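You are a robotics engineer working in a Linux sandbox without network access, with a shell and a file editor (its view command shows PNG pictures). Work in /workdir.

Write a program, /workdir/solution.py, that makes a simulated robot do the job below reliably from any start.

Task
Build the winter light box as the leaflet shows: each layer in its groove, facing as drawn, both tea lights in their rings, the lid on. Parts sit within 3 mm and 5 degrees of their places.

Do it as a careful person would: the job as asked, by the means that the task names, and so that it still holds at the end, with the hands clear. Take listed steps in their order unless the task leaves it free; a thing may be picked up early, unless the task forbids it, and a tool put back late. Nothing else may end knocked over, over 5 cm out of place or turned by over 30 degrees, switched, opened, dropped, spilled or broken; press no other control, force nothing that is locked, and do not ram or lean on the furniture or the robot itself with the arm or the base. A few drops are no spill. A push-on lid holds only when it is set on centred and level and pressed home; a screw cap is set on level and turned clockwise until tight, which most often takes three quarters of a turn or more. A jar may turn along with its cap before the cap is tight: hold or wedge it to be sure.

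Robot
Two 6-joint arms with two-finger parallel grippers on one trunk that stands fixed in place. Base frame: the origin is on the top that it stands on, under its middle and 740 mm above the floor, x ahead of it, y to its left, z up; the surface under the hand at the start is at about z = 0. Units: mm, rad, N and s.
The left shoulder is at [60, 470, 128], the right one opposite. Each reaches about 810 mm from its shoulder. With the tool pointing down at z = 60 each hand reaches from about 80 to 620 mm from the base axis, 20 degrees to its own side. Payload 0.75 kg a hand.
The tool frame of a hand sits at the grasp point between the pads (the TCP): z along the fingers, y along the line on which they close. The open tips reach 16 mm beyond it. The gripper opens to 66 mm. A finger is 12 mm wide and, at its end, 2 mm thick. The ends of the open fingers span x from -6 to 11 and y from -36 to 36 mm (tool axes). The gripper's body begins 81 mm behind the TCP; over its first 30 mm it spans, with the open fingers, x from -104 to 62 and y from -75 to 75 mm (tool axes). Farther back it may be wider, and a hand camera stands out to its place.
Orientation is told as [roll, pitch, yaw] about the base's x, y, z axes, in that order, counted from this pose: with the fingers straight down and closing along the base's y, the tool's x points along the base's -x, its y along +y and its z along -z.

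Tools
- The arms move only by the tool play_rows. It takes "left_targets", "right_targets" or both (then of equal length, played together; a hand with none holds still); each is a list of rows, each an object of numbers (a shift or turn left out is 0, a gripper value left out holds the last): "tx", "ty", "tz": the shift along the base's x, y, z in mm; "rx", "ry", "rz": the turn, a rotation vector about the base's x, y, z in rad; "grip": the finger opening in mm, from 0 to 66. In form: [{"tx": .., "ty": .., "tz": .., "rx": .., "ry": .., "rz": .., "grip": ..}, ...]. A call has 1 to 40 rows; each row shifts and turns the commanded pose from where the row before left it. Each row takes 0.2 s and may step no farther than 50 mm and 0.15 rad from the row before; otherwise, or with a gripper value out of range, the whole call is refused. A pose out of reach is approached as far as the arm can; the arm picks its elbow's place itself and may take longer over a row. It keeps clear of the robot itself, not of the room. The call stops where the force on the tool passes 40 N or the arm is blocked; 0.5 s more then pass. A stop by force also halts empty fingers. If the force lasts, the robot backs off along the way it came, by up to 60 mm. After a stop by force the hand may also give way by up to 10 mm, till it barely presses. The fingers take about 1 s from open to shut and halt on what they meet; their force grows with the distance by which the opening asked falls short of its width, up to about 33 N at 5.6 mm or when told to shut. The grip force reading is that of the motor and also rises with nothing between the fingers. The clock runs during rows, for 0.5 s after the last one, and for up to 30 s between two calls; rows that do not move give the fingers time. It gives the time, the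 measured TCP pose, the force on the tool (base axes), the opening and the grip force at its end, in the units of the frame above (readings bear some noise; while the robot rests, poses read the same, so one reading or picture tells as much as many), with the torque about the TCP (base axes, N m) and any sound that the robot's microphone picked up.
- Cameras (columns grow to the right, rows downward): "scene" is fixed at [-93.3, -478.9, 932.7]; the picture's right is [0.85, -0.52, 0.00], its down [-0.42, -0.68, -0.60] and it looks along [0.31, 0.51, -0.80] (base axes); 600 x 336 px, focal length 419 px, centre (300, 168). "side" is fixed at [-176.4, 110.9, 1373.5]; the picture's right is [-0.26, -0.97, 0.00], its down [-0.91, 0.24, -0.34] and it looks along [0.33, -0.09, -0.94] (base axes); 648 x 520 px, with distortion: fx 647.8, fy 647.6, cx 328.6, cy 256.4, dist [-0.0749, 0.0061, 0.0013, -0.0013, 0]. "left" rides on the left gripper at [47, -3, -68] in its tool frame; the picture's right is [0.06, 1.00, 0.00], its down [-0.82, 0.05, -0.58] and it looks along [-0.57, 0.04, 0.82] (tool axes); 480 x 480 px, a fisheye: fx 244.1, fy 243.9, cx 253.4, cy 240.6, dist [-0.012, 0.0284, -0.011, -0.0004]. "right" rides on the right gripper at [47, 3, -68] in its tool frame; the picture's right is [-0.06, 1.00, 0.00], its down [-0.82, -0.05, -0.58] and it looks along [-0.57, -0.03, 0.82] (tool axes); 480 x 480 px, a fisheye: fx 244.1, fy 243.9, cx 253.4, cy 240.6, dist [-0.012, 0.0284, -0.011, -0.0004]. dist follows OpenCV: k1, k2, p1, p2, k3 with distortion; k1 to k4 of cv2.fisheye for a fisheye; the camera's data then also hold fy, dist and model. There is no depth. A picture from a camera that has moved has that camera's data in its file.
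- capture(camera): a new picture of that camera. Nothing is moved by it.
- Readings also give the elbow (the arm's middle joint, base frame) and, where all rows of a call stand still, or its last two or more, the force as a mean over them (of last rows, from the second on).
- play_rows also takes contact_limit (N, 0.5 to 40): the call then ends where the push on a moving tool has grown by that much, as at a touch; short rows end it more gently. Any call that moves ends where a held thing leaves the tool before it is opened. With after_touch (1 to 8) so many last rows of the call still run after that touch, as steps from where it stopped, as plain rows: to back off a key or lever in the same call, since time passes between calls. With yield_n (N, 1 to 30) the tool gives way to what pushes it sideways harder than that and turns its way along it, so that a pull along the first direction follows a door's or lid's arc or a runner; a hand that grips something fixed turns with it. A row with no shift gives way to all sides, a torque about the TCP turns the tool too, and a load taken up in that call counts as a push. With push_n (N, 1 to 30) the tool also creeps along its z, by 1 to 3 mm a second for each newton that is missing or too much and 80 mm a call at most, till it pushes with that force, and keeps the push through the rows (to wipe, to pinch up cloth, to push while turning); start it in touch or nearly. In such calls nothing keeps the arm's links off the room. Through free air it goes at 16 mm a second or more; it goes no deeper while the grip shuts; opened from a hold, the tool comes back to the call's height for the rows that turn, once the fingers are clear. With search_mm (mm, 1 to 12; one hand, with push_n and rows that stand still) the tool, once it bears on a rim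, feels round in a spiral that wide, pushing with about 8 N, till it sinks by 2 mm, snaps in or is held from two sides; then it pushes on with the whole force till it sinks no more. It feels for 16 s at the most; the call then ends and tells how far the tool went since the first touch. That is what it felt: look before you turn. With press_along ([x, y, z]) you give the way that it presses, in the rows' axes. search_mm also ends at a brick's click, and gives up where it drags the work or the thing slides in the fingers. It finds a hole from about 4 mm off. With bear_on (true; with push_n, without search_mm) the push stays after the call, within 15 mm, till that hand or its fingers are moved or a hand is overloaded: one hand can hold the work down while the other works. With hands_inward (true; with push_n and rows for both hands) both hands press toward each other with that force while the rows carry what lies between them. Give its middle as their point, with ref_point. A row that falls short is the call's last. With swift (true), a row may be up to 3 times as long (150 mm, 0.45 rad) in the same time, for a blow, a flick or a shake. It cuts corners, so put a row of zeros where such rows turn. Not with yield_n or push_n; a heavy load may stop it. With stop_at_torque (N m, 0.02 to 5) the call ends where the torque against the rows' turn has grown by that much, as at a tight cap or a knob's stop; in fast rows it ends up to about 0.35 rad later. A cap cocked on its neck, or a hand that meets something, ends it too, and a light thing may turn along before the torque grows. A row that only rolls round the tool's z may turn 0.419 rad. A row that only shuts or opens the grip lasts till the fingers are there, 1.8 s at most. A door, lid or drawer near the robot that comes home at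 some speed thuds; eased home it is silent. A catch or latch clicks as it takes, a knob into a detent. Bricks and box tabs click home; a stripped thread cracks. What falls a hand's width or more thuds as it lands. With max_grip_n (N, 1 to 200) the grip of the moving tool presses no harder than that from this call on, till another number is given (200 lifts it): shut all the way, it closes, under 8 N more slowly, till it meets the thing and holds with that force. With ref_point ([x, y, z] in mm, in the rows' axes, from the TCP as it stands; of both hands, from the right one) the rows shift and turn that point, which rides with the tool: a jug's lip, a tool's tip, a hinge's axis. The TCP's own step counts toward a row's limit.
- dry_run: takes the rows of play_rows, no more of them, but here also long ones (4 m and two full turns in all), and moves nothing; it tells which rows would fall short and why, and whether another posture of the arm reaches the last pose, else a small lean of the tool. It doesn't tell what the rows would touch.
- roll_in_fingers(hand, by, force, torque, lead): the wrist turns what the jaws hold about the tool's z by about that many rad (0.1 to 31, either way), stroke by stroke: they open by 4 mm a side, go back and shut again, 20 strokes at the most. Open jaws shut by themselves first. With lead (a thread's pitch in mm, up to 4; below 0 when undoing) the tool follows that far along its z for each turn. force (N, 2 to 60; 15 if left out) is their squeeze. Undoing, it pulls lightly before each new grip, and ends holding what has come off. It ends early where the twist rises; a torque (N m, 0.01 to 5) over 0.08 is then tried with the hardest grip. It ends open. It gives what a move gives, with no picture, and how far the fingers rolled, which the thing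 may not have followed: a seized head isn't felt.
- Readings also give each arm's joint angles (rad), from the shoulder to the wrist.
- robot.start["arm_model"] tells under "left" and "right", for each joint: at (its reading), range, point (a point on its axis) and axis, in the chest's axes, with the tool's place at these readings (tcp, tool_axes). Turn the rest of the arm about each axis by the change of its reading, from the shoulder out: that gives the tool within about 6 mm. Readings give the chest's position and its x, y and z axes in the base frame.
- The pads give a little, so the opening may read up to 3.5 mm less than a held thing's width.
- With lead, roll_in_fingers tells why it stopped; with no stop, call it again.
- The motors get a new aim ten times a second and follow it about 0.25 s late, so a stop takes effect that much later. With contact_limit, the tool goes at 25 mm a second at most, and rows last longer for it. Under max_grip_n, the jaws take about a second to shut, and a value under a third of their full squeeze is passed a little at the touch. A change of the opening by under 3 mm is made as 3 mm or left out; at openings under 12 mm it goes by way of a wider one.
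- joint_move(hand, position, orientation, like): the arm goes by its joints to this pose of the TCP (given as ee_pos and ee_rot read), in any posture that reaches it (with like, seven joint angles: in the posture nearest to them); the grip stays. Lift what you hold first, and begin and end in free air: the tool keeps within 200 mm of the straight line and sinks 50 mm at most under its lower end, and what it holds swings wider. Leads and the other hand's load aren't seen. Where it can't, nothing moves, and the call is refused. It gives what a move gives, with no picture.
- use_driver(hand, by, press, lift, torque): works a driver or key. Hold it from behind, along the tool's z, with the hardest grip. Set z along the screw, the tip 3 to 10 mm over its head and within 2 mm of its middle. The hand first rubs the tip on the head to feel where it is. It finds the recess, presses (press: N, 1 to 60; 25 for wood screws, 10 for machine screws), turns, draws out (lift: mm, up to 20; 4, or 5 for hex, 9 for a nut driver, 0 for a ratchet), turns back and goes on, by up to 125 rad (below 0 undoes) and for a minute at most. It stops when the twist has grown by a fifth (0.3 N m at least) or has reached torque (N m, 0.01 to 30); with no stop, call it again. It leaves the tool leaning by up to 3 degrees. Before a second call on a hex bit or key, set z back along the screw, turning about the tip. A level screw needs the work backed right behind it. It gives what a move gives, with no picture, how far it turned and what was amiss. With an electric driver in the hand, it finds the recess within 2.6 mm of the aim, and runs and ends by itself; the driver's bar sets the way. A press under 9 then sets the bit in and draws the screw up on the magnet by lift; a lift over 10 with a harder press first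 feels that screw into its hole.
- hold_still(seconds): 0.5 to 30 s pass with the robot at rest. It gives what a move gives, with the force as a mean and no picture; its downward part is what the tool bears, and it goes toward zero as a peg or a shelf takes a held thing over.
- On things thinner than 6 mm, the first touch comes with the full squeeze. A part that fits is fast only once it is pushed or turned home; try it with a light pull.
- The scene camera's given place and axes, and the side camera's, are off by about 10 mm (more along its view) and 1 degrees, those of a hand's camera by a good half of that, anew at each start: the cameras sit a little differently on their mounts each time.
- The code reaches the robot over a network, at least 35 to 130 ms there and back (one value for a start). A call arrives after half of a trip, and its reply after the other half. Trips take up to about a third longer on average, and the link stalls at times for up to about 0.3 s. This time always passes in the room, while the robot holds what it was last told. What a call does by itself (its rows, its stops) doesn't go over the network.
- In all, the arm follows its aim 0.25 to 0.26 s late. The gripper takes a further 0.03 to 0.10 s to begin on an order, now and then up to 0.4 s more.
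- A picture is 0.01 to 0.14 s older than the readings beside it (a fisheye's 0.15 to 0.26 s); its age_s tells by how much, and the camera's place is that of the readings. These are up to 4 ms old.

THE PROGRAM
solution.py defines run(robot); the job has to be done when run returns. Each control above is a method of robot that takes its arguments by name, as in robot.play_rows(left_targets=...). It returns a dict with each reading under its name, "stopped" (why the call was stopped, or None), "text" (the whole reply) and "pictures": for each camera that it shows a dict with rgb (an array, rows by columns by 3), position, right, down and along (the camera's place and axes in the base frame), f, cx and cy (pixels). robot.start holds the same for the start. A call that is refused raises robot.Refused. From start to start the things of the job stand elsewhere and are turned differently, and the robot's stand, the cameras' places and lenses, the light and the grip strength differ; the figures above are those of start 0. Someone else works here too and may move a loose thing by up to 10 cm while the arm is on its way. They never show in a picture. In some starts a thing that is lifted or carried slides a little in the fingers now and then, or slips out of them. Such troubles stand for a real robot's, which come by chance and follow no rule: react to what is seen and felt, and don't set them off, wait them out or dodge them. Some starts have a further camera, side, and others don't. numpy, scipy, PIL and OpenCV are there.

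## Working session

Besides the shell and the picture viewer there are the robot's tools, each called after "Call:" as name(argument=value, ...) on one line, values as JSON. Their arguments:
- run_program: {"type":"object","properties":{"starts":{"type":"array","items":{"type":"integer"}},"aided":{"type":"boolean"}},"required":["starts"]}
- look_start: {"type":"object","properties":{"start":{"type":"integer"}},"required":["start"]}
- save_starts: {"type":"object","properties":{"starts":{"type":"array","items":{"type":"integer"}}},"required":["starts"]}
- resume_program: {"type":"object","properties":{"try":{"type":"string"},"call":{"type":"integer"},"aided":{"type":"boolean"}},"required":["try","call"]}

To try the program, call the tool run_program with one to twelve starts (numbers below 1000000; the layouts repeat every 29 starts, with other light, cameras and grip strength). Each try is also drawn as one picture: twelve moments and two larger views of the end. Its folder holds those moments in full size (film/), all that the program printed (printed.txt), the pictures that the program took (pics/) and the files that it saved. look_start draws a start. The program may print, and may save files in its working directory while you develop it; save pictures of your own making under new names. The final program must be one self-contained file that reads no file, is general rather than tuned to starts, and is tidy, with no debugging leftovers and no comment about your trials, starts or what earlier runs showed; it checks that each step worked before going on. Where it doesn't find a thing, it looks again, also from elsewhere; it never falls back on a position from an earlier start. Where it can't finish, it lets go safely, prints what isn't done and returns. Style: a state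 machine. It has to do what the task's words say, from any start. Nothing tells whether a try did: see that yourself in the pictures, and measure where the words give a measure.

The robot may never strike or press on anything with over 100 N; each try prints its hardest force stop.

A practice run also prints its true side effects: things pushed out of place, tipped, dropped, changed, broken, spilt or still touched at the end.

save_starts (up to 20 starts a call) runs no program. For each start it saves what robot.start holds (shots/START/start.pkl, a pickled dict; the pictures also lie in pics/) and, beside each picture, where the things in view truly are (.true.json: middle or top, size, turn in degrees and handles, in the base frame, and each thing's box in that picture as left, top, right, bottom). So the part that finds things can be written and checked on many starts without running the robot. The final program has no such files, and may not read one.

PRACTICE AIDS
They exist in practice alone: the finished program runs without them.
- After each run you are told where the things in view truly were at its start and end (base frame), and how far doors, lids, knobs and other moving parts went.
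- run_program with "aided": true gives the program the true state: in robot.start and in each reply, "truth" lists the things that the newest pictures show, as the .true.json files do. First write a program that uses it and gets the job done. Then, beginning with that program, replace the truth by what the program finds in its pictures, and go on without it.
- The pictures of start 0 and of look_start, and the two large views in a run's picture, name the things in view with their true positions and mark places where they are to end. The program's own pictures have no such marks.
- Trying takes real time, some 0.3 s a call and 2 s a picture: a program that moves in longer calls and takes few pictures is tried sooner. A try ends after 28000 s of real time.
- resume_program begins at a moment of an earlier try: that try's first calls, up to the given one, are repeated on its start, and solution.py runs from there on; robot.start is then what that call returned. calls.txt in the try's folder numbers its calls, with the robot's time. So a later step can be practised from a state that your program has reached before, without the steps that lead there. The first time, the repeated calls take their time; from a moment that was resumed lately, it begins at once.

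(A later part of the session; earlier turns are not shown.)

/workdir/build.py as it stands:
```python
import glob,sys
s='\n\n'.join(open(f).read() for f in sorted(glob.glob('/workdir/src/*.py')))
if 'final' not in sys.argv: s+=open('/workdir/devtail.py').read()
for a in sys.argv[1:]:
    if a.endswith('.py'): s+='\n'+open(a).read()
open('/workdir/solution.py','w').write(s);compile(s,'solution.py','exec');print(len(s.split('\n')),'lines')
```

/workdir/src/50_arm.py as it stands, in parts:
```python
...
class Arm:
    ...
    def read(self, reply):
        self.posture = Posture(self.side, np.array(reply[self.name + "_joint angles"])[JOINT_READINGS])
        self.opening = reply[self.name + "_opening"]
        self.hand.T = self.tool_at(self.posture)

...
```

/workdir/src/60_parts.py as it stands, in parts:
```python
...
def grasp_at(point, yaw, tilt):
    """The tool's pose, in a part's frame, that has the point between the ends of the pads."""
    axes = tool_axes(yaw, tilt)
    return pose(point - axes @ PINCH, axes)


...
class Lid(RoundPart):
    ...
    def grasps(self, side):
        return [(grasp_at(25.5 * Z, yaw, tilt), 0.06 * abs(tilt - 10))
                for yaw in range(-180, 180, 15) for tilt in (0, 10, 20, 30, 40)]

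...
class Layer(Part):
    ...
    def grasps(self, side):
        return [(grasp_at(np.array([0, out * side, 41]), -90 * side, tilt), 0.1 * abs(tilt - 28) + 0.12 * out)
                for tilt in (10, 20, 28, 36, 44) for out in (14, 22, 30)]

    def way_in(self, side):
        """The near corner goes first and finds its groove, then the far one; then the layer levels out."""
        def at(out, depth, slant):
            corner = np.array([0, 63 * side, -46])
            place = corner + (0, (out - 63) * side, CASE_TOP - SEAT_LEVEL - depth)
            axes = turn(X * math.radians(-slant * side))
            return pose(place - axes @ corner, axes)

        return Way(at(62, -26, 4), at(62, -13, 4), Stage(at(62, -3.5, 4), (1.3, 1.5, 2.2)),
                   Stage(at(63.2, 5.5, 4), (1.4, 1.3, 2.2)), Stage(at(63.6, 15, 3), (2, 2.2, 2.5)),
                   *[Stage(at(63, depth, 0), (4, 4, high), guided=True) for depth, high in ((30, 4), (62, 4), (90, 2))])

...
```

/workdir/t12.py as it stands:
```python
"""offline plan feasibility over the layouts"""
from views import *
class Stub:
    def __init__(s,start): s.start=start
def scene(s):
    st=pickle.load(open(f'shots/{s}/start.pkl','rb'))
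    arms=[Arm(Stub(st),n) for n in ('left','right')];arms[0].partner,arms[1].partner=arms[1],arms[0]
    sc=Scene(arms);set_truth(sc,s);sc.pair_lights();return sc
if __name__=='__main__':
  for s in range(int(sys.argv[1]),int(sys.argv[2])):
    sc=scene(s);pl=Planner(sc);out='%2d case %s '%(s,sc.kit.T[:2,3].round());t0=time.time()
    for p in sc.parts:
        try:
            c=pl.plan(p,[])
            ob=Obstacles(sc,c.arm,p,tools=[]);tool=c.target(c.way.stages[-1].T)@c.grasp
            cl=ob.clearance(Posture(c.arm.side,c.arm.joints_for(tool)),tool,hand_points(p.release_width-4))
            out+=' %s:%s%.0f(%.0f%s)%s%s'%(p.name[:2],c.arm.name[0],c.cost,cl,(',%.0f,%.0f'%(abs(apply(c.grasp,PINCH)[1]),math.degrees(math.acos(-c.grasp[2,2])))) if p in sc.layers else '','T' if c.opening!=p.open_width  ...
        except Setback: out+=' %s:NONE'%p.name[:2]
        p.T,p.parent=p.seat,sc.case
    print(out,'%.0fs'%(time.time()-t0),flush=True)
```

View /workdir/view/m.png

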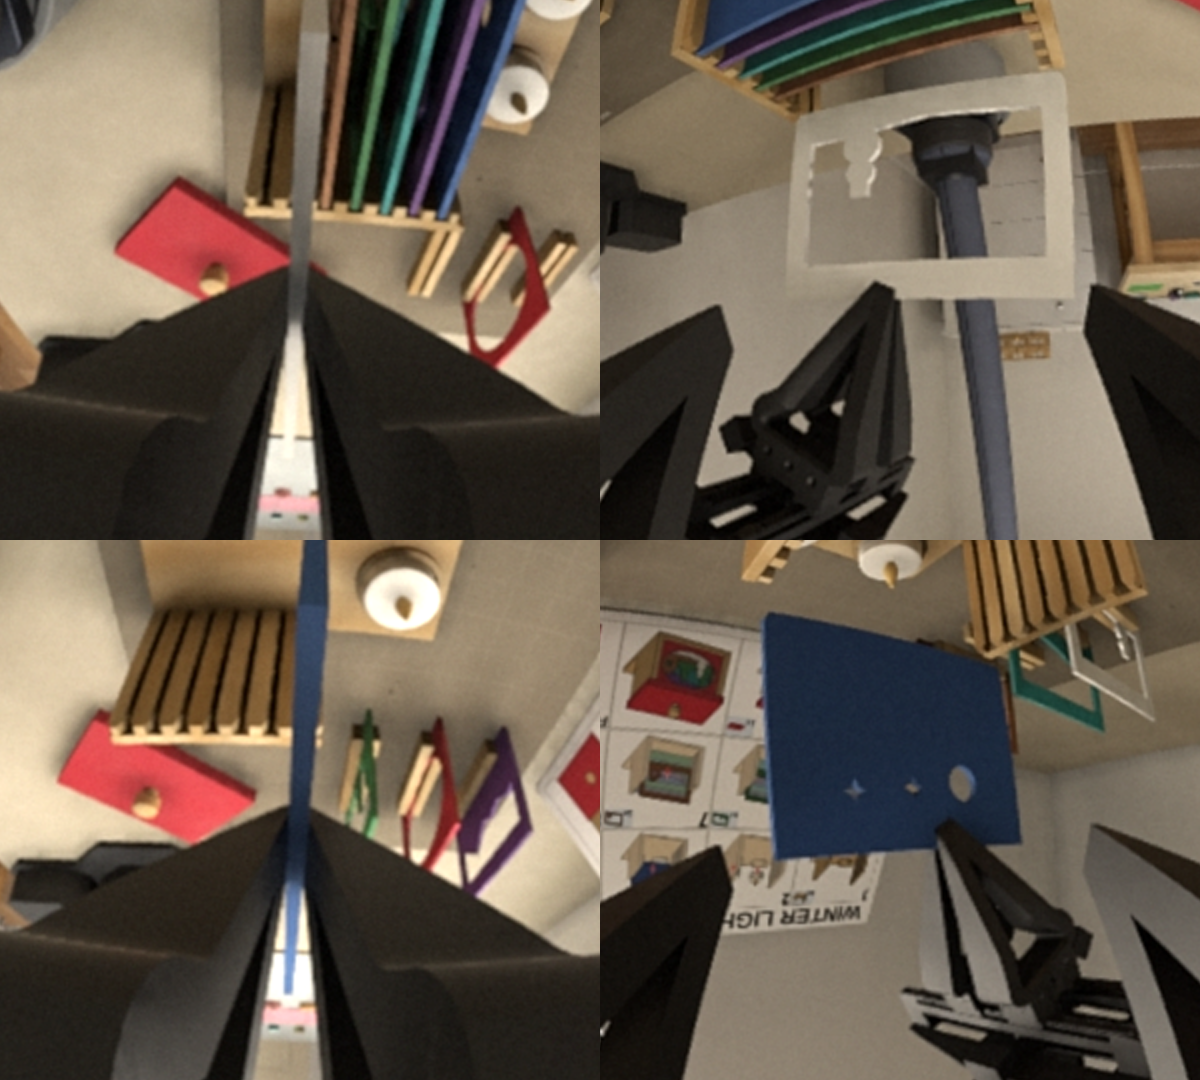

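```bash
cd /workdir && python - <<'E'
def sub(f,a,b,n=1):
    s=open('src/'+f).read();assert s.count(a)>=1,(f,a);open('src/'+f,'w').write(s.replace(a,b) if n==0 else s.replace(a,b,n))
sub('60_parts.py','np.array([0, out * side, 41])','np.array([0, out * side, 38])')
sub('60_parts.py','((30, 4), (62, 4), (90, 2))','((30, 4), (62, 4), (88.5, 2))')
sub('60_parts.py','grasp_at(25.5 * Z, yaw, tilt)','grasp_at(23.5 * Z, yaw, tilt)')
E
python build.py; (python t12.py 0 15 > /tmp/a.txt & python t12.py 15 29 > /tmp/b.txt; wait; cat /tmp/a.txt /tmp/b.txt) | sed -E 's/ le:.* bl:/ bl:/' | awk 'NR%3==0 || /NONE/ || /T /'
```

```text
1794 lines
 2 case [225. -20.]  bl:l7(28,14,28) pu:r10(4,14,20) te:l10(4,14,20) gr:r10(4,14,20) br:l10(4,14,20) wh:l10(4,14,20) re:r10(4,14,20) li:r5(8) 2s
 5 case [275. -70.]  bl:l7(28,14,28) pu:r11(4,14,20) te:l10(4,14,20) gr:r10(4,14,20) br:l10(4,14,20) wh:l10(4,14,20) re:r10(4,14,20) li:r6(8) 4s
 8 case [275. -70.]  bl:l7(28,14,28) pu:r11(4,14,20) te:l10(4,14,20) gr:r10(4,14,20) br:l10(4,14,20) wh:l10(4,14,20) re:r10(4,14,20) li:r5(8) 3s
11 case [ 275. -120.]  bl:l7(28,14,28) pu:r11(4,14,20) te:l13(2,14,28) gr:r11(4,14,20) br:l12(4,14,20) wh:r11(4,14,20) re:r11(4,14,20) li:r5(8) 4s
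14 case [225. -20.]  bl:l7(28,14,28) pu:r10(4,14,20) te:l10(4,14,20) gr:r10(4,14,20) br:l10(4,14,20) wh:l10(4,14,20) re:r10(4,14,20) li:r5(8) 2s
17 case [225. -20.]  bl:l7(28,14,28) pu:r10(4,14,20) te:l10(4,14,20) gr:r10(4,14,20) br:l10(4,14,20) wh:l10(4,14,20) re:r10(4,14,20) li:r5(8) 2s
20 case [225. -20.]  bl:l7(28,14,28) pu:r10(4,14,20) te:l10(4,14,20) gr:r10(4,14,20) br:l10(4,14,20) wh:l10(4,14,20) re:r10(4,14,20) li:r5(8) 2s
23 case [325. -20.]  bl:l7(28,14,28) pu:r10(4,14,20) te:l10(4,14,20) gr:r10(4,14,20) br:l10(4,14,20) wh:l10(4,14,20) re:r10(4,14,20) li:r5(8) 4s
26 case [275. -70.]  bl:l7(28,14,28) pu:r11(4,14,20) te:l10(4,14,20) gr:r10(4,14,20) br:l10(4,14,20) wh:l10(4,14,20) re:r10(4,14,20) li:r5(8) 3s
```

Call:
run_program(starts=[45,1046,1049,1045,1056,1005,1024,1052,1026,1018], aided=true)

```text
start 45: the program ran to its end; ended at 866 s after 565 calls; force stops 0; side effects: none; picture: runs/021_start45/film.png
truly, at the start (base frame, mm): red oval layer middle [328.0, -170.0, 52.0], turned -90.0 degrees; white snowman layer middle [228.0, 230.0, 52.0], turned -90.0 degrees; brown cottage layer middle [378.0, 230.0, 52.0], turned -90.0 degrees; green fir layer middle [278.0, -170.0, 52.0], turned -90.0 degrees; teal hill layer middle [278.0, 230.0, 52.0], turned -90.0 degrees; purple mountain layer middle [378.0, -170.0, 52.0], turned -90.0 degrees; blue sky layer middle [328.0, 230.0, 52.0], turned -90.0 degrees; battery tea light middle [187.0, 232.0, 25.0], turned 125.0 degrees; battery tea light middle [204.0, 337.0, 25.0], turned 120.0 degrees; red case lid middle [182.0, -237.0, 24.0], turned -117.0 degrees
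truly, at the end (base frame, mm): red oval layer middle [151.0, 26.0, 60.0], turned -88.0 degrees; white snowman layer middle [163.0, 28.0, 60.0], turned -88.0 degrees; brown cottage layer middle [177.0, 28.0, 60.0], turned -88.0 degrees; green fir layer middle [189.0, 28.0, 60.0], turned -88.0 degrees; teal hill layer middle [203.0, 29.0, 60.0], turned -88.0 degrees; purple mountain layer middle [215.0, 29.0, 60.0], turned -88.0 degrees; blue sky layer middle [229.0, 29.0, 60.0], turned -88.0 degrees; battery tea light middle [275.0, 65.0, 33.0], turned -54.0 degrees; battery tea light middle [276.0, -3.0, 33.0], turned 46.0 degrees; red case lid middle [190.0, 28.0, 115.0], turned -88.0 degrees; grooved case middle [222.0, 29.0, 57.0], turned -88.0 degrees; beige project board middle [268.0, 30.0, 11.0], turned -90.0 degrees
[342] Setback in APPROACH: the white layer is not where it was
[351] Setback in APPROACH: the white layer is not where it was
[362] Setback in APPROACH: the white layer is not where it was
[370] Setback in APPROACH: the white layer is not where it was
[378] Setback in APPROACH: the white layer is not where it was
[387] Setback in APPROACH: the white layer is not where it was
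[396] Setback in APPROACH: the white layer is not where it was
[404] Setback in APPROACH: the white layer is not where it was
[565] The light box is built.
[565] cpu 129 t 866

start 1046: the program ran to its end; ended at 765 s after 525 calls; force stops 0; side effects: none; picture: runs/021_start1046/film.png
truly, at the start (base frame, mm): red oval layer middle [328.0, -220.0, 52.0], turned -90.0 degrees; white snowman layer middle [228.0, 180.0, 52.0], turned -90.0 degrees; brown cottage layer middle [378.0, 180.0, 52.0], turned -90.0 degrees; green fir layer middle [278.0, -220.0, 52.0], turned -90.0 degrees; teal hill layer middle [278.0, 180.0, 52.0], turned -90.0 degrees; purple mountain layer middle [378.0, -220.0, 52.0], turned -90.0 degrees; blue sky layer middle [328.0, 180.0, 52.0], turned -90.0 degrees; battery tea light middle [180.0, 185.0, 25.0], turned -164.0 degrees; battery tea light middle [185.0, 112.0, 25.0], turned 158.0 degrees; red case lid middle [174.0, -253.0, 24.0], turned 150.0 degrees; grooved case middle [225.0, -20.0, 57.0], turned -90.0 degrees; beige project board middle [268.0, -20.0, 11.0], turned -90.0 degrees; light box leaflet middle [536.0, -20.0, 133.0], turned -90.0 degrees
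truly, at the end (base frame, mm): red oval layer middle [149.0, -28.0, 60.0], turned -90.0 degrees; white snowman layer middle [163.0, -27.0, 60.0], turned -90.0 degrees; brown cottage layer middle [176.0, -27.0, 60.0], turned -90.0 degrees; green fir layer middle [189.0, -28.0, 60.0], turned -90.0 degrees; teal hill layer middle [202.0, -26.0, 60.0], turned -90.0 degrees; purple mountain layer middle [215.0, -27.0, 60.0], turned -90.0 degrees; blue sky layer middle [228.0, -27.0, 60.0], turned -90.0 degrees; battery tea light middle [274.0, 8.0, 33.0], turned 122.0 degrees; battery tea light middle [275.0, -60.0, 33.0], turned 100.0 degrees; red case lid middle [188.0, -27.0, 115.0], turned 90.0 degrees; grooved case middle [221.0, -27.0, 57.0], turned -90.0 degrees; beige project board middle [268.0, -20.0, 11.0], turned -90.0 degrees
[525] The light box is built.
[525] cpu 115 t 764

start 1049: the program ran to its end; ended at 844 s after 498 calls; force stops 0; side effects: none; picture: runs/021_start1049/film.png
truly, at the start (base frame, mm): red oval layer middle [378.0, -270.0, 52.0], turned -90.0 degrees; white snowman layer middle [278.0, 130.0, 52.0], turned -90.0 degrees; brown cottage layer middle [428.0, 130.0, 52.0], turned -90.0 degrees; green fir layer middle [328.0, -270.0, 52.0], turned -90.0 degrees; teal hill layer middle [328.0, 130.0, 52.0], turned -90.0 degrees; purple mountain layer middle [428.0, -270.0, 52.0], turned -90.0 degrees; blue sky layer middle [378.0, 130.0, 52.0], turned -90.0 degrees; battery tea light middle [172.0, 80.0, 25.0], turned -146.0 degrees; battery tea light middle [173.0, 249.0, 25.0], turned -14.0 degrees; red case lid middle [188.0, -279.0, 24.0], turned 161.0 degrees; grooved case middle [275.0, -70.0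, 57.0], turned -90.0 degrees; beige project board middle [318.0, -70.0, 11.0], turned -90.0 degrees; light box leaflet middle [580.0, -101.0, 133.0], turned -90.0 degrees
truly, at the end (base frame, mm): red oval layer middle [201.0, -63.0, 60.0], turned -90.0 degrees; white snowman layer middle [214.0, -64.0, 60.0], turned -90.0 degrees; brown cottage layer middle [228.0, -64.0, 60.0], turned -90.0 degrees; green fir layer middle [240.0, -64.0, 60.0], turned -90.0 degrees; teal hill layer middle [253.0, -63.0, 60.0], turned -90.0 degrees; purple mountain layer middle [266.0, -64.0, 60.0], turned -90.0 degrees; blue sky layer middle [279.0, -64.0, 60.0], turned -90.0 degrees; battery tea light middle [326.0, -98.0, 33.0], turned -148.0 degrees; battery tea light middle [327.0, -30.0, 33.0], turned -43.0 degrees; red case lid middle [239.0, -65.0, 115.0], turned 90.0 degrees; grooved case middle [272.0, -64.0, 57.0], turned -90.0 degrees; beige project board middle [318.0, -70.0, 11.0], turned -90.0 degrees
 arm so far: 31 N
[445] >> stops so far: 1
[448] >> hardest press of base, trunk or arm so far: 31 N
[448] >> stops so far: 1
[449] >> hardest press of base, trunk or arm so far: 31 N
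[449] >> stops so far: 1
[450] >> hardest press of base, trunk or arm so far: 31 N
[450] >> stops so far: 1
[451] >> hardest press of base, trunk or arm so far: 31 N
[451] >> stops so far: 1
[452] >> hardest press of base, trunk or arm so far: 31 N
[452] >> stops so far: 1
[453] >> hardest press of base, trunk or arm so far: 31 N
[453] >> stops so far: 1
[455] >> hardest press of base, trunk or arm so far: 31 N
[455] >> stops so far: 1
[457] >> hardest press of base, trunk or arm so far: 31 N
[457] >> stops so far: 1
[458] >> hardest press of base, trunk or arm so far: 31 N
[458] >> stops so far: 1
[459] >> hardest press of base, trunk or arm so far: 31 N
[459] >> stops so far: 1
[461] >> hardest press of base, trunk or arm so far: 31 N
[461] >> stops so far: 1
[462] >> hardest press of base, trunk or arm so far: 31 N
[462] >> stops so far: 1
[464] >> hardest press of base, trunk or arm so far: 31 N
[464] >> stops so far: 1
[465] >> hardest press of base, trunk or arm so far: 31 N
[465] >> stops so far: 1
[468] >> hardest press of base, trunk or arm so far: 31 N
[468] >> stops so far: 1
[471] >> hardest press of base, trunk or arm so far: 31 N
[471] >> stops so far: 1
[474] >> hardest press of base, trunk or arm so far: 31 N
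[474] >> stops so far: 1
[477] >> hardest press of base, trunk or arm so far: 31 N
[477] >> stops so far: 1
[480] >> hardest press of base, trunk or arm so far: 31 N
[480] >> stops so far: 1
[483] >> hardest press of base, trunk or arm so far: 31 N
[483] >> stops so far: 1
[486] >> hardest press of base, trunk or arm so far: 31 N
[486] >> stops so far: 1
[487] >> hardest press of base, trunk or arm so far: 31 N
[487] >> stops so far: 1
[488] >> hardest press of base, trunk or arm so far: 31 N
[488] >> stops so far: 1
[491] >> hardest press of base, trunk or arm so far: 31 N
[491] >> stops so far: 1
[492] >> hardest press of base, trunk or arm so far: 31 N
[492] >> stops so far: 1
[493] >> hardest press of base, trunk or arm so far: 31 N
[493] >> stops so far: 1
[494] >> hardest press of base, trunk or arm so far: 31 N
[494] >> stops so far: 1
[495] >> hardest press of base, trunk or arm so far: 31 N
[495] >> stops so far: 1
[496] >> hardest press of base, trunk or arm so far: 31 N
[496] >> stops so far: 1
[498] The light box is built.
[498] cpu 126 t 843

start 1045: the program ran to its end; ended at 908 s after 547 calls; force stops 0; side effects: none; picture: runs/021_start1045/film.png
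truly, at the start (base frame, mm): red oval layer middle [328.0, -170.0, 52.0], turned -90.0 degrees; white snowman layer middle [228.0, 230.0, 52.0], turned -90.0 degrees; brown cottage layer middle [378.0, 230.0, 52.0], turned -90.0 degrees; green fir layer middle [278.0, -170.0, 52.0], turned -90.0 degrees; teal hill layer middle [278.0, 230.0, 52.0], turned -90.0 degrees; purple mountain layer middle [378.0, -170.0, 52.0], turned -90.0 degrees; blue sky layer middle [328.0, 230.0, 52.0], turned -90.0 degrees; battery tea light middle [105.0, 315.0, 22.0], turned 81.0 degrees; battery tea light middle [139.0, 160.0, 25.0], turned 89.0 degrees; red case lid middle [142.0, -163.0, 24.0], turned -81.0 degrees; light box leaflet middle [536.0, 30.0, 133.0], turned -90.0 degrees
truly, at the end (base frame, mm): red oval layer middle [155.0, 20.0, 60.0], turned -89.0 degrees; white snowman layer middle [168.0, 20.0, 60.0], turned -89.0 degrees; brown cottage layer middle [182.0, 21.0, 60.0], turned -89.0 degrees; green fir layer middle [195.0, 20.0, 60.0], turned -89.0 degrees; teal hill layer middle [207.0, 21.0, 60.0], turned -89.0 degrees; purple mountain layer middle [221.0, 20.0, 60.0], turned -89.0 degrees; blue sky layer middle [234.0, 21.0, 60.0], turned -89.0 degrees; battery tea light middle [280.0, 55.0, 33.0], turned 127.0 degrees; battery tea light middle [282.0, -12.0, 33.0], turned 164.0 degrees; red case lid middle [194.0, 21.0, 115.0], turned -89.0 degrees; grooved case middle [227.0, 21.0, 57.0], turned -89.0 degrees; beige project board middle [268.0, 30.0, 11.0], turned -90.0 degrees; light box leaflet middle [536.0, 30.0, 133.0], turned -90.0 degrees
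[231] Setback in APPROACH: the green layer is not where it was
[239] Setback in APPROACH: the green layer is not where it was
[246] Setback in APPROACH: the green layer is not where it was
[253] Setback in APPROACH: the green layer is not where it was
[260] Setback in APPROACH: the green layer is not where it was
[267] Setback in APPROACH: the green layer is not where it was
[274] Setback in APPROACH: the green layer is not where it was
[281] Setback in APPROACH: the green layer is not where it was
[312] Setback in CARRY: the green layer is not over its seat
[328] Setback in INSERT: the green layer has snagged
[547] The light box is built.
[547] cpu 138 t 907

start 1056: the program ran to its end; ended at 714 s after 464 calls; force stops 0; side effects: none; picture: runs/021_start1056/film.png
truly, at the start (base frame, mm): red oval layer middle [278.0, -170.0, 52.0], turned -90.0 degrees; white snowman layer middle [178.0, 230.0, 52.0], turned -90.0 degrees; brown cottage layer middle [328.0, 230.0, 52.0], turned -90.0 degrees; green fir layer middle [228.0, -170.0, 52.0], turned -90.0 degrees; teal hill layer middle [228.0, 230.0, 52.0], turned -90.0 degrees; purple mountain layer middle [328.0, -170.0, 52.0], turned -90.0 degrees; blue sky layer middle [278.0, 230.0, 52.0], turned -90.0 degrees; battery tea light middle [82.0, 215.0, 25.0], turned 167.0 degrees; battery tea light middle [61.0, 142.0, 23.0], turned 56.0 degrees; red case lid middle [88.0, -231.0, 24.0], turned -136.0 degrees; light box leaflet middle [486.0, 30.0, 133.0], turned -90.0 degrees; beige project board middle [218.0, 30.0, 11.0], turned -90.0 degrees; grooved case middle [175.0, 30.0, 57.0], turned -90.0 degrees
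truly, at the end (base frame, mm): red oval layer middle [104.0, 25.0, 60.0], turned -88.0 degrees; white snowman layer middle [117.0, 25.0, 60.0], turned -88.0 degrees; brown cottage layer middle [129.0, 25.0, 60.0], turned -88.0 degrees; green fir layer middle [143.0, 25.0, 60.0], turned -88.0 degrees; teal hill layer middle [156.0, 26.0, 60.0], turned -88.0 degrees; purple mountain layer middle [169.0, 26.0, 60.0], turned -88.0 degrees; blue sky layer middle [182.0, 28.0, 60.0], turned -88.0 degrees; battery tea light middle [228.0, 63.0, 33.0], turned -176.0 degrees; battery tea light middle [230.0, -6.0, 33.0], turned 101.0 degrees; red case lid middle [143.0, 26.0, 115.0], turned -88.0 degrees; grooved case middle [175.0, 27.0, 57.0], turned -88.0 degrees; beige project board middle [218.0, 30.0, 11.0], turned -90.0 degrees; light box leaflet middle [486.0, 30.0, 133.0], turned -90.0 degrees
[464] The light box is built.
[464] cpu 106 t 714

start 1005: the program ran to its end; ended at 841 s after 528 calls; force stops 0; side effects: none; picture: runs/021_start1005/film.png
truly, at the start (base frame, mm): red oval layer middle [378.0, -170.0, 52.0], turned -90.0 degrees; white snowman layer middle [278.0, 230.0, 52.0], turned -90.0 degrees; brown cottage layer middle [428.0, 230.0, 52.0], turned -90.0 degrees; green fir layer middle [328.0, -170.0, 52.0], turned -90.0 degrees; teal hill layer middle [328.0, 230.0, 52.0], turned -90.0 degrees; purple mountain layer middle [428.0, -170.0, 52.0], turned -90.0 degrees; blue sky layer middle [378.0, 230.0, 52.0], turned -90.0 degrees; battery tea light middle [217.0, 314.0, 25.0], turned 100.0 degrees; battery tea light middle [174.0, 186.0, 25.0], turned -64.0 degrees; red case lid middle [169.0, -154.0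, 24.0], turned -34.0 degrees
truly, at the end (base frame, mm): red oval layer middle [202.0, 29.0, 60.0], turned -88.0 degrees; white snowman layer middle [215.0, 30.0, 60.0], turned -88.0 degrees; brown cottage layer middle [227.0, 30.0, 60.0], turned -88.0 degrees; green fir layer middle [240.0, 30.0, 60.0], turned -88.0 degrees; teal hill layer middle [254.0, 32.0, 60.0], turned -88.0 degrees; purple mountain layer middle [266.0, 31.0, 60.0], turned -88.0 degrees; blue sky layer middle [279.0, 32.0, 60.0], turned -88.0 degrees; battery tea light middle [327.0, 0.0, 33.0], turned 133.0 degrees; battery tea light middle [325.0, 67.0, 33.0], turned -61.0 degrees; red case lid middle [241.0, 31.0, 115.0], turned 92.0 degrees; grooved case middle [272.0, 32.0, 57.0], turned -88.0 degrees; beige project board middle [318.0, 30.0, 11.0], turned -90.0 degrees
[64] Setback in APPROACH: the left camera does not show the kit where it should be
[528] The light box is built.
[528] cpu 124 t 841

start 1024: the program ran to its end; ended at 752 s after 498 calls; force stops 0; side effects: none; picture: runs/021_start1024/film.png
truly, at the start (base frame, mm): red oval layer middle [328.0, -170.0, 52.0], turned -90.0 degrees; white snowman layer middle [228.0, 230.0, 52.0], turned -90.0 degrees; brown cottage layer middle [378.0, 230.0, 52.0], turned -90.0 degrees; green fir layer middle [278.0, -170.0, 52.0], turned -90.0 degrees; teal hill layer middle [278.0, 230.0, 52.0], turned -90.0 degrees; purple mountain layer middle [378.0, -170.0, 52.0], turned -90.0 degrees; blue sky layer middle [328.0, 230.0, 52.0], turned -90.0 degrees; battery tea light middle [104.0, 82.0, 22.0], turned -111.0 degrees; battery tea light middle [167.0, 353.0, 25.0], turned -19.0 degrees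; red case lid middle [206.0, -268.0, 24.0], turned -89.0 degrees; grooved case middle [225.0, 30.0, 57.0], turned -90.0 degrees
truly, at the end (base frame, mm): red oval layer middle [150.0, 27.0, 60.0], turned -90.0 degrees; white snowman layer middle [163.0, 28.0, 60.0], turned -90.0 degrees; brown cottage layer middle [177.0, 27.0, 60.0], turned -90.0 degrees; green fir layer middle [189.0, 27.0, 60.0], turned -90.0 degrees; teal hill layer middle [203.0, 26.0, 60.0], turned -90.0 degrees; purple mountain layer middle [215.0, 27.0, 60.0], turned -91.0 degrees; blue sky layer middle [228.0, 27.0, 60.0], turned -90.0 degrees; battery tea light middle [274.0, -8.0, 33.0], turned 110.0 degrees; battery tea light middle [276.0, 60.0, 33.0], turned 8.0 degrees; red case lid middle [189.0, 28.0, 115.0], turned -91.0 degrees; grooved case middle [222.0, 27.0, 57.0], turned -90.0 degrees; beige project board middle [268.0, 30.0, 11.0], turned -90.0 degrees; light box leaflet middle [536.0, 30.0, 133.0], turned -90.0 degrees
[44] Setback in INSERT: the left tea light has snagged
[271] Setback in INSERT: the green layer has snagged
[498] The light box is built.
[498] cpu 117 t 752

start 1052: the program ran to its end; ended at 811 s after 538 calls; force stops 0; side effects: none; picture: runs/021_start1052/film.png
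truly, at the start (base frame, mm): red oval layer middle [378.0, -270.0, 52.0], turned -90.0 degrees; white snowman layer middle [278.0, 130.0, 52.0], turned -90.0 degrees; brown cottage layer middle [428.0, 130.0, 52.0], turned -90.0 degrees; green fir layer middle [328.0, -270.0, 52.0], turned -90.0 degrees; teal hill layer middle [328.0, 130.0, 52.0], turned -90.0 degrees; purple mountain layer middle [428.0, -270.0, 52.0], turned -90.0 degrees; blue sky layer middle [378.0, 130.0, 52.0], turned -90.0 degrees; battery tea light middle [215.0, 61.0, 25.0], turned -26.0 degrees; battery tea light middle [340.0, 244.0, 25.0], turned 121.0 degrees; red case lid middle [229.0, -328.0, 24.0], turned -106.0 degrees; grooved case middle [275.0, -70.0, 57.0], turned -90.0 degrees; beige project board middle [318.0, -70.0, 11.0], turned -90.0 degrees; light box leaflet middle [586.0, -70.0, 133.0], turned -90.0 degrees
truly, at the end (base frame, mm): red oval layer middle [202.0, -69.0, 60.0], turned -91.0 degrees; white snowman layer middle [216.0, -69.0, 60.0], turned -90.0 degrees; brown cottage layer middle [229.0, -68.0, 60.0], turned -91.0 degrees; green fir layer middle [241.0, -69.0, 60.0], turned -90.0 degrees; teal hill layer middle [255.0, -69.0, 60.0], turned -91.0 degrees; purple mountain layer middle [268.0, -70.0, 60.0], turned -91.0 degrees; blue sky layer middle [280.0, -70.0, 60.0], turned -91.0 degrees; battery tea light middle [328.0, -104.0, 33.0], turned -115.0 degrees; battery tea light middle [327.0, -36.0, 33.0], turned 61.0 degrees; red case lid middle [242.0, -68.0, 115.0], turned -91.0 degrees; grooved case middle [273.0, -69.0, 57.0], turned -91.0 degrees; beige project board middle [318.0, -70.0, 11.0], turned -90.0 degrees
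[240] Setback in INSERT: the teal layer has snagged
[538] The light box is built.
[538] cpu 126 t 811

start 1026: the program ran to its end; ended at 953 s after 570 calls; force stops 0; side effects: none; picture: runs/021_start1026/film.png
truly, at the start (base frame, mm): red oval layer middle [378.0, -320.0, 52.0], turned -90.0 degrees; white snowman layer middle [278.0, 80.0, 52.0], turned -90.0 degrees; brown cottage layer middle [428.0, 80.0, 52.0], turned -90.0 degrees; green fir layer middle [328.0, -320.0, 52.0], turned -90.0 degrees; teal hill layer middle [328.0, 80.0, 52.0], turned -90.0 degrees; purple mountain layer middle [428.0, -320.0, 52.0], turned -90.0 degrees; blue sky layer middle [378.0, 80.0, 52.0], turned -90.0 degrees; battery tea light middle [322.0, 192.0, 25.0], turned 44.0 degrees; battery tea light middle [232.0, 183.0, 25.0], turned -43.0 degrees; red case lid middle [192.0, -297.0, 24.0], turned 95.0 degrees; grooved case middle [275.0, -120.0, 57.0], turned -90.0 degrees; beige project board middle [318.0, -120.0, 11.0], turned -90.0 degrees; light box leaflet middle [582.0, -110.0, 133.0], turned -90.0 degrees
truly, at the end (base frame, mm): red oval layer middle [201.0, -123.0, 60.0], turned -89.0 degrees; white snowman layer middle [214.0, -122.0, 60.0], turned -89.0 degrees; brown cottage layer middle [227.0, -122.0, 60.0], turned -89.0 degrees; green fir layer middle [240.0, -123.0, 60.0], turned -89.0 degrees; teal hill layer middle [253.0, -122.0, 60.0], turned -89.0 degrees; purple mountain layer middle [266.0, -122.0, 60.0], turned -89.0 degrees; blue sky layer middle [279.0, -122.0, 60.0], turned -89.0 degrees; battery tea light middle [325.0, -87.0, 33.0], turned -35.0 degrees; battery tea light middle [327.0, -155.0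, 33.0], turned 16.0 degrees; red case lid middle [239.0, -123.0, 115.0], turned 91.0 degrees; grooved case middle [272.0, -122.0, 57.0], turned -89.0 degrees; beige project board middle [318.0, -120.0, 11.0], turned -90.0 degrees; light box leaflet middle [582.0, -110.0, 133.0], turned -90.0 degrees
[50] Setback in APPROACH: the left tea light is not where it was
[418] Setback in APPROACH: the white layer is not where it was
[570] The light box is built.
[570] cpu 147 t 953

start 1018: the program ran to its end; ended at 805 s after 492 calls; force stops 0; side effects: none; picture: runs/021_start1018/film.png
truly, at the start (base frame, mm): red oval layer middle [278.0, -220.0, 52.0], turned -90.0 degrees; white snowman layer middle [178.0, 180.0, 52.0], turned -90.0 degrees; brown cottage layer middle [328.0, 180.0, 52.0], turned -90.0 degrees; green fir layer middle [228.0, -220.0, 52.0], turned -90.0 degrees; teal hill layer middle [228.0, 180.0, 52.0], turned -90.0 degrees; purple mountain layer middle [328.0, -220.0, 52.0], turned -90.0 degrees; blue sky layer middle [278.0, 180.0, 52.0], turned -90.0 degrees; battery tea light middle [209.0, 289.0, 25.0], turned -42.0 degrees; battery tea light middle [70.0, 103.0, 25.0], turned 125.0 degrees; red case lid middle [84.0, -179.0, 24.0], turned 159.0 degrees; grooved case middle [175.0, -20.0, 57.0], turned -90.0 degrees; beige project board middle [218.0, -20.0, 11.0], turned -90.0 degrees; light box leaflet middle [486.0, -20.0, 133.0], turned -90.0 degrees
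truly, at the end (base frame, mm): red oval layer middle [99.0, -23.0, 60.0], turned -91.0 degrees; white snowman layer middle [111.0, -23.0, 60.0], turned -90.0 degrees; brown cottage layer middle [125.0, -24.0, 60.0], turned -91.0 degrees; green fir layer middle [138.0, -24.0, 60.0], turned -90.0 degrees; teal hill layer middle [151.0, -24.0, 60.0], turned -90.0 degrees; purple mountain layer middle [164.0, -24.0, 60.0], turned -90.0 degrees; blue sky layer middle [176.0, -24.0, 60.0], turned -90.0 degrees; battery tea light middle [224.0, 10.0, 33.0], turned -28.0 degrees; battery tea light middle [223.0, -59.0, 33.0], turned 95.0 degrees; red case lid middle [137.0, -24.0, 115.0], turned 89.0 degrees; grooved case middle [170.0, -24.0, 57.0], turned -90.0 degrees; beige project board middle [218.0, -20.0, 11.0], turned -90.0 degrees; light box leaflet middle [486.0, -20.0, 133.0], turned -90.0 degrees
[492] The light box is built.
[492] cpu 120 t 805
```

```bash
cd /workdir && ls && wc -l src/*.py && ls runs | tail -20
```

```text
build.py
cams.pkl
casemove.py
colours.pkl
dev.py
devtail.py
exp1.py
exp2.py
exp3.py
fake.py
finger.pkl
inhand.py
kin.py
lim.py
mont.py
old
pics
pics.py
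replay.py
runs
shots
slides.py
slides2.py
solution.py
src
start0
state.py
summ2.py
t1.py
t10.py
t11.py
t12.py
t13.py
t14.py
t15.py
t16.py
t17.py
t18.py
t19.py
t2.py
t20.py
t21.py
t22.py
t23.py
t24.py
t25.py
t3.py
t4.py
t5.py
t6.py
t7.py
t8.py
t9.py
tr.py
view
views.py
views0.pkl
views0b.pkl
   31 src/00_head.py
   84 src/10_geometry.py
   54 src/15_arm_model.py
  110 src/20_camera.py
  251 src/30_fit.py
  132 src/40_shapes.py
  222 src/50_arm.py
  185 src/60_parts.py
  175 src/70_scene.py
  179 src/75_plan.py
  265 src/80_machine.py
 1688 total
016_start45
016_start46
016_start47
016_start48
016_start49
016_start51
016_start52
016_start53
016_start55
016_start56
021_start1005
021_start1018
021_start1024
021_start1026
021_start1045
021_start1046
021_start1049
021_start1052
021_start1056
021_start45
```

```bash
cd /workdir && cat src/80_machine.py
```

```text
# ---------------------------------------------------------------------------
# The state machine
# ---------------------------------------------------------------------------
class State(Enum):
    SURVEY = auto()
    CHOOSE = auto()
    SEEK = auto()
    APPROACH = auto()
    GRASP = auto()
    CARRY = auto()
    ALIGN = auto()
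    INSERT = auto()
    RELEASE = auto()
    CHECK = auto()
    INSPECT = auto()
    RECOVER = auto()
    GIVE_UP = auto()
    DONE = auto()


# Where the left hand looks from, as x, y, z and yaw; the right hand mirrors them.
LOOKOUTS = [(200, 250, 290, -90), (250, 200, 300, 0), (360, 260, 290, -120), (230, 150, 270, -60), (380, 400, 290, -30)]
SETBACKS_PER_PART, SETBACKS_PER_GRASP = 20, 6


def lookout(arm, index):
    x, y, z, yaw = LOOKOUTS[index % len(LOOKOUTS)]
    return pose((x, y * arm.side, z), tool_axes(yaw * arm.side, 0))


class Builder:
    """Takes the parts in the leaflet's order; each state's method returns the next state."""

    def __init__(self, robot):
        left, right = self.arms = [Arm(robot, "left"), Arm(robot, "right")]
        left.partner, right.partner = right, left
        self.scene = Scene(self.arms)
        self.planner = Planner(self.scene)
        self.troubles = (Setback, robot.Refused, np.linalg.LinAlgError)
        self.setbacks = Counter()
        self.part = self.plan = self.origin = None
        self.lookers, self.failed_plans = [], []

    def run(self):
        state = State.SURVEY
        while state is not State.DONE:
            try:
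                state = getattr(self, state.name.lower())()
            except self.troubles as trouble:
                print(f"Setback in {state.name}: {trouble}")
                self.setbacks[self.part] += 1
                state = State.RECOVER if self.setbacks[self.part] < SETBACKS_PER_PART else State.GIVE_UP

    def survey(self):
        """Both hands look down on the table and find the kit and its parts."""
        for arm in self.arms:
            self.planner.travel(arm, lookout(arm, self.setbacks[None]))
            arm.find_mount()
        self.scene.locate_kit()
        self.scene.look(self.arms)
        self.scene.find_loose_parts()
        self.scene.pair_lights()
        return State.CHOOSE

    def choose(self):
        """Picks the first part that is not in its seat."""
        part = next((part for part in self.scene.parts if not self.scene.seated(part)), None)
        if part is not self.part:
            self.part, self.failed_plans = part, []
        self.plan = None
        if part is None:
            return State.INSPECT
        return State.SEEK if part.T is None else State.APPROACH

    def seek(self):
        """Looks for the part from one lookout after another."""
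        for index in range(len(LOOKOUTS)):
            for arm in self.arms:
                with suppress(Setback):
                    self.planner.travel(arm, lookout(arm, index))
                    arm.grip(WIDE_OPEN)
                    self.scene.look([arm])
                    if self.scene.find(self.part):
                        return State.CHOOSE
        print(f"The {self.part.name} is not to be found.")
        return State.GIVE_UP

    def approach(self):
        """Chooses a grasp and brings the open fingers down around the part, looking on the way."""
        part, scene = self.part, self.scene
        self.plan = self.planner.plan(part, self.failed_plans)
        arm, grasp = self.plan.arm, self.plan.grasp
        self.planner.park(arm.partner)
        arm.grip(self.plan.opening)
        self.planner.travel(arm, raised(part.world @ grasp, part.hover))
        for height, leeway, within in ((14, 12, 4.0), (0, 6, 1.3)):
            expected = part.world
            if not scene.look_at([arm], part) or not part.has_colour(scene):
                scene.find(part)
            if part.T is None or np.abs(part.miss(expected)).max() > leeway:
                raise Setback(f"the {part.name} is not where it was")
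            if scene.seated(part):
                return State.CHOOSE
            arm.settle(raised(part.world @ grasp, height), within)
        return State.GRASP

    def grasp(self):
        """Shuts the fingers, lifts the part and sees how it lies in them."""
        part, arm = self.part, self.plan.arm
        arm.shut(part.squeeze)
        if not part.fills(arm.opening):
            raise Setback(f"the fingers missed the {part.name}")
        self.origin = part.T
        part.T, part.parent, arm.held = inverse(arm.hand.T) @ part.world, arm.hand, part
        arm.rise(part.lift)
        self.lookers = [arm]
        self.watch()
        self.scene.find_loose_parts()
        return State.CARRY

    def carry(self):
        """Brings the part over its seat, and the other hand to where it can watch."""
        arm, way = self.plan.arm, self.plan.way
        self.lookers = [arm]
        self.planner.travel(arm, self.tool_for(way.over))
        self.watch()
        if np.abs(self.miss(way.over)).max() > 12:
            raise Setback(f"the {self.part.name} is not over its seat")
        arm.glide(self.tool_for(way.near))
        place = self.planner.watch_pose(arm, [self.tool_for(T) for T in (way.over, way.near, np.eye(4))])
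        if place is not None:
            self.planner.travel(arm.partner, place)
            arm.partner.grip(WIDE_OPEN)
            self.lookers.append(arm.partner)
        self.watch()
        return State.ALIGN

    def align(self):
        """Corrects until the part hangs squarely just short of its seat."""
        if not any(self.step_to(self.plan.way.lined_up) for _ in range(12)):
            raise Setback(f"the {self.part.name} does not line up")
        return State.INSERT

    def insert(self):
        """Lowers the part stage by stage; it has snagged if it stays too high."""
        for stage in self.plan.way.stages:
            for _ in range(4):
                if self.step_to(stage):
                    break
                if self.miss(stage.T)[:, 2].max() > stage.snag:
                    raise Setback(f"the {self.part.name} has snagged")
        return State.RELEASE

    def release(self):
        """Opens the fingers a little and draws them straight up."""
        part, arm = self.part, self.plan.arm
        arm.grip(part.release_width)
        self.let_go(inverse(self.scene.kit.T) @ self.plan.target(np.eye(4)))
        arm.rise(14, GENTLE)
        arm.rise(part.hover - 14)
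        return State.CHECK

    def check(self):
        """Looks, from two heights if need be, whether the part has stayed where it was put."""
        part, scene = self.part, self.scene
        put = part.T
        for height in (0, 25):
            self.plan.arm.rise(height)
            part.T = put
            seen = scene.look_at(self.lookers, part)
            if seen and (self.plan.frame is scene.kit or scene.seated(part)):
                return State.CHOOSE
        if not seen:
            scene.find(part)
        raise Setback(f"the {part.name} does not sit right")

    def inspect(self):
        """With the hands clear, looks whether all that can be seen is still in its seat."""
        for arm in self.arms:
            self.planner.park(arm)
        for arm in self.arms:
            self.planner.travel(arm, lookout(arm, 0))
            arm.grip(WIDE_OPEN)
        self.scene.look(self.arms)
        for part in self.scene.parts:
            if self.scene.gone([part], self.scene.seen, 40) and not (self.scene.find(part) and self.scene.seated(part)):
                raise Setback(f"the {part.name} has left its seat")
        print("The light box is built.")
        return State.DONE

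    def recover(self):
        """Gets the working hand clear and goes on from the step that suits what it holds."""
        part, plan = self.part, self.plan
        if plan and plan.arm.held and plan.arm.opening < EMPTY:
            self.let_go(None)
        if plan and plan.arm.held:
            plan.setbacks += 1
            if plan.setbacks > 2 * SETBACKS_PER_GRASP:
                return State.GIVE_UP
            plan.arm.rise(-self.miss(plan.way.near)[:, 2].min())
            if plan.setbacks == SETBACKS_PER_GRASP:
                self.failed_plans.append(plan)
                plan.frame, plan.seat, plan.way = self.scene.kit, self.origin, part.way_down()
            return State.ALIGN if len(self.lookers) == 2 and plan.setbacks % 3 else State.CARRY
        if plan:
            self.plan = None
            self.failed_plans.append(plan)
            if plan.arm.opening < part.release_width - 1:
                plan.arm.grip(plan.opening)
            plan.arm.rise(part.hover)
        return State.SURVEY if self.scene.kit.T is None or self.setbacks[part] % 8 == 0 else State.CHOOSE

    def give_up(self):
        """Sets down what is held where it came from, gets the hands clear and tells what is left."""
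        part = self.part
        for arm in self.arms:
            if arm.held:
                with suppress(*self.troubles):
                    self.planner.travel(arm, raised(self.scene.kit.T @ self.origin @ inverse(part.T), part.lift))
                with suppress(*self.troubles):
                    lowest = apply(part.world, part.marks)[:, 2].min()
                    arm.glide(raised(arm.hand.T, BOARD_TOP - lowest), GENTLE, contact_limit=8)
                with suppress(*self.troubles):
                    arm.grip(part.release_width)
                    self.let_go(None)
                    arm.rise(part.hover)
            with suppress(*self.troubles):
                self.planner.park(arm)
        left = [part.name for part in self.scene.parts if part.parent is not self.scene.case]
        print("Not done:", ", ".join(left) or "the last look at the box")
        return State.DONE

    def tool_for(self, T):
        """The tool's pose that holds the part at this pose relative to its seat."""
        return self.plan.target(T) @ inverse(self.part.T)

    def miss(self, T):
        return self.part.miss(self.plan.target(T))

    def let_go(self, T):
        """Notes that the part is out of the hand, at this pose in the kit's frame."""
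        self.part.T, self.part.parent, self.plan.arm.held = T, self.scene.kit, None

    def watch(self, guided=False):
        """Measures how the part lies in the hand, and where the hand is."""
        part = self.part
        if self.plan.arm.opening < EMPTY:
            raise Setback(f"the {part.name} has slipped out")
        if guided:
            self.scene.look(self.lookers)
            return
        part.T = before = part.squared()
        if self.scene.look(self.lookers, part, part.doubt_in_hand()) < LIKELY:
            part.T = before
            raise Setback(f"the {part.name} is not seen in the fingers")

    def step_to(self, stage):
        """Moves the part toward a stage; returns whether the pictures then show it there."""
        self.plan.arm.glide(self.tool_for(stage.T), GENTLE)
        self.watch(stage.guided)
        return stage.allows(self.miss(stage.T))


def run(robot):
    Builder(robot).run()
```

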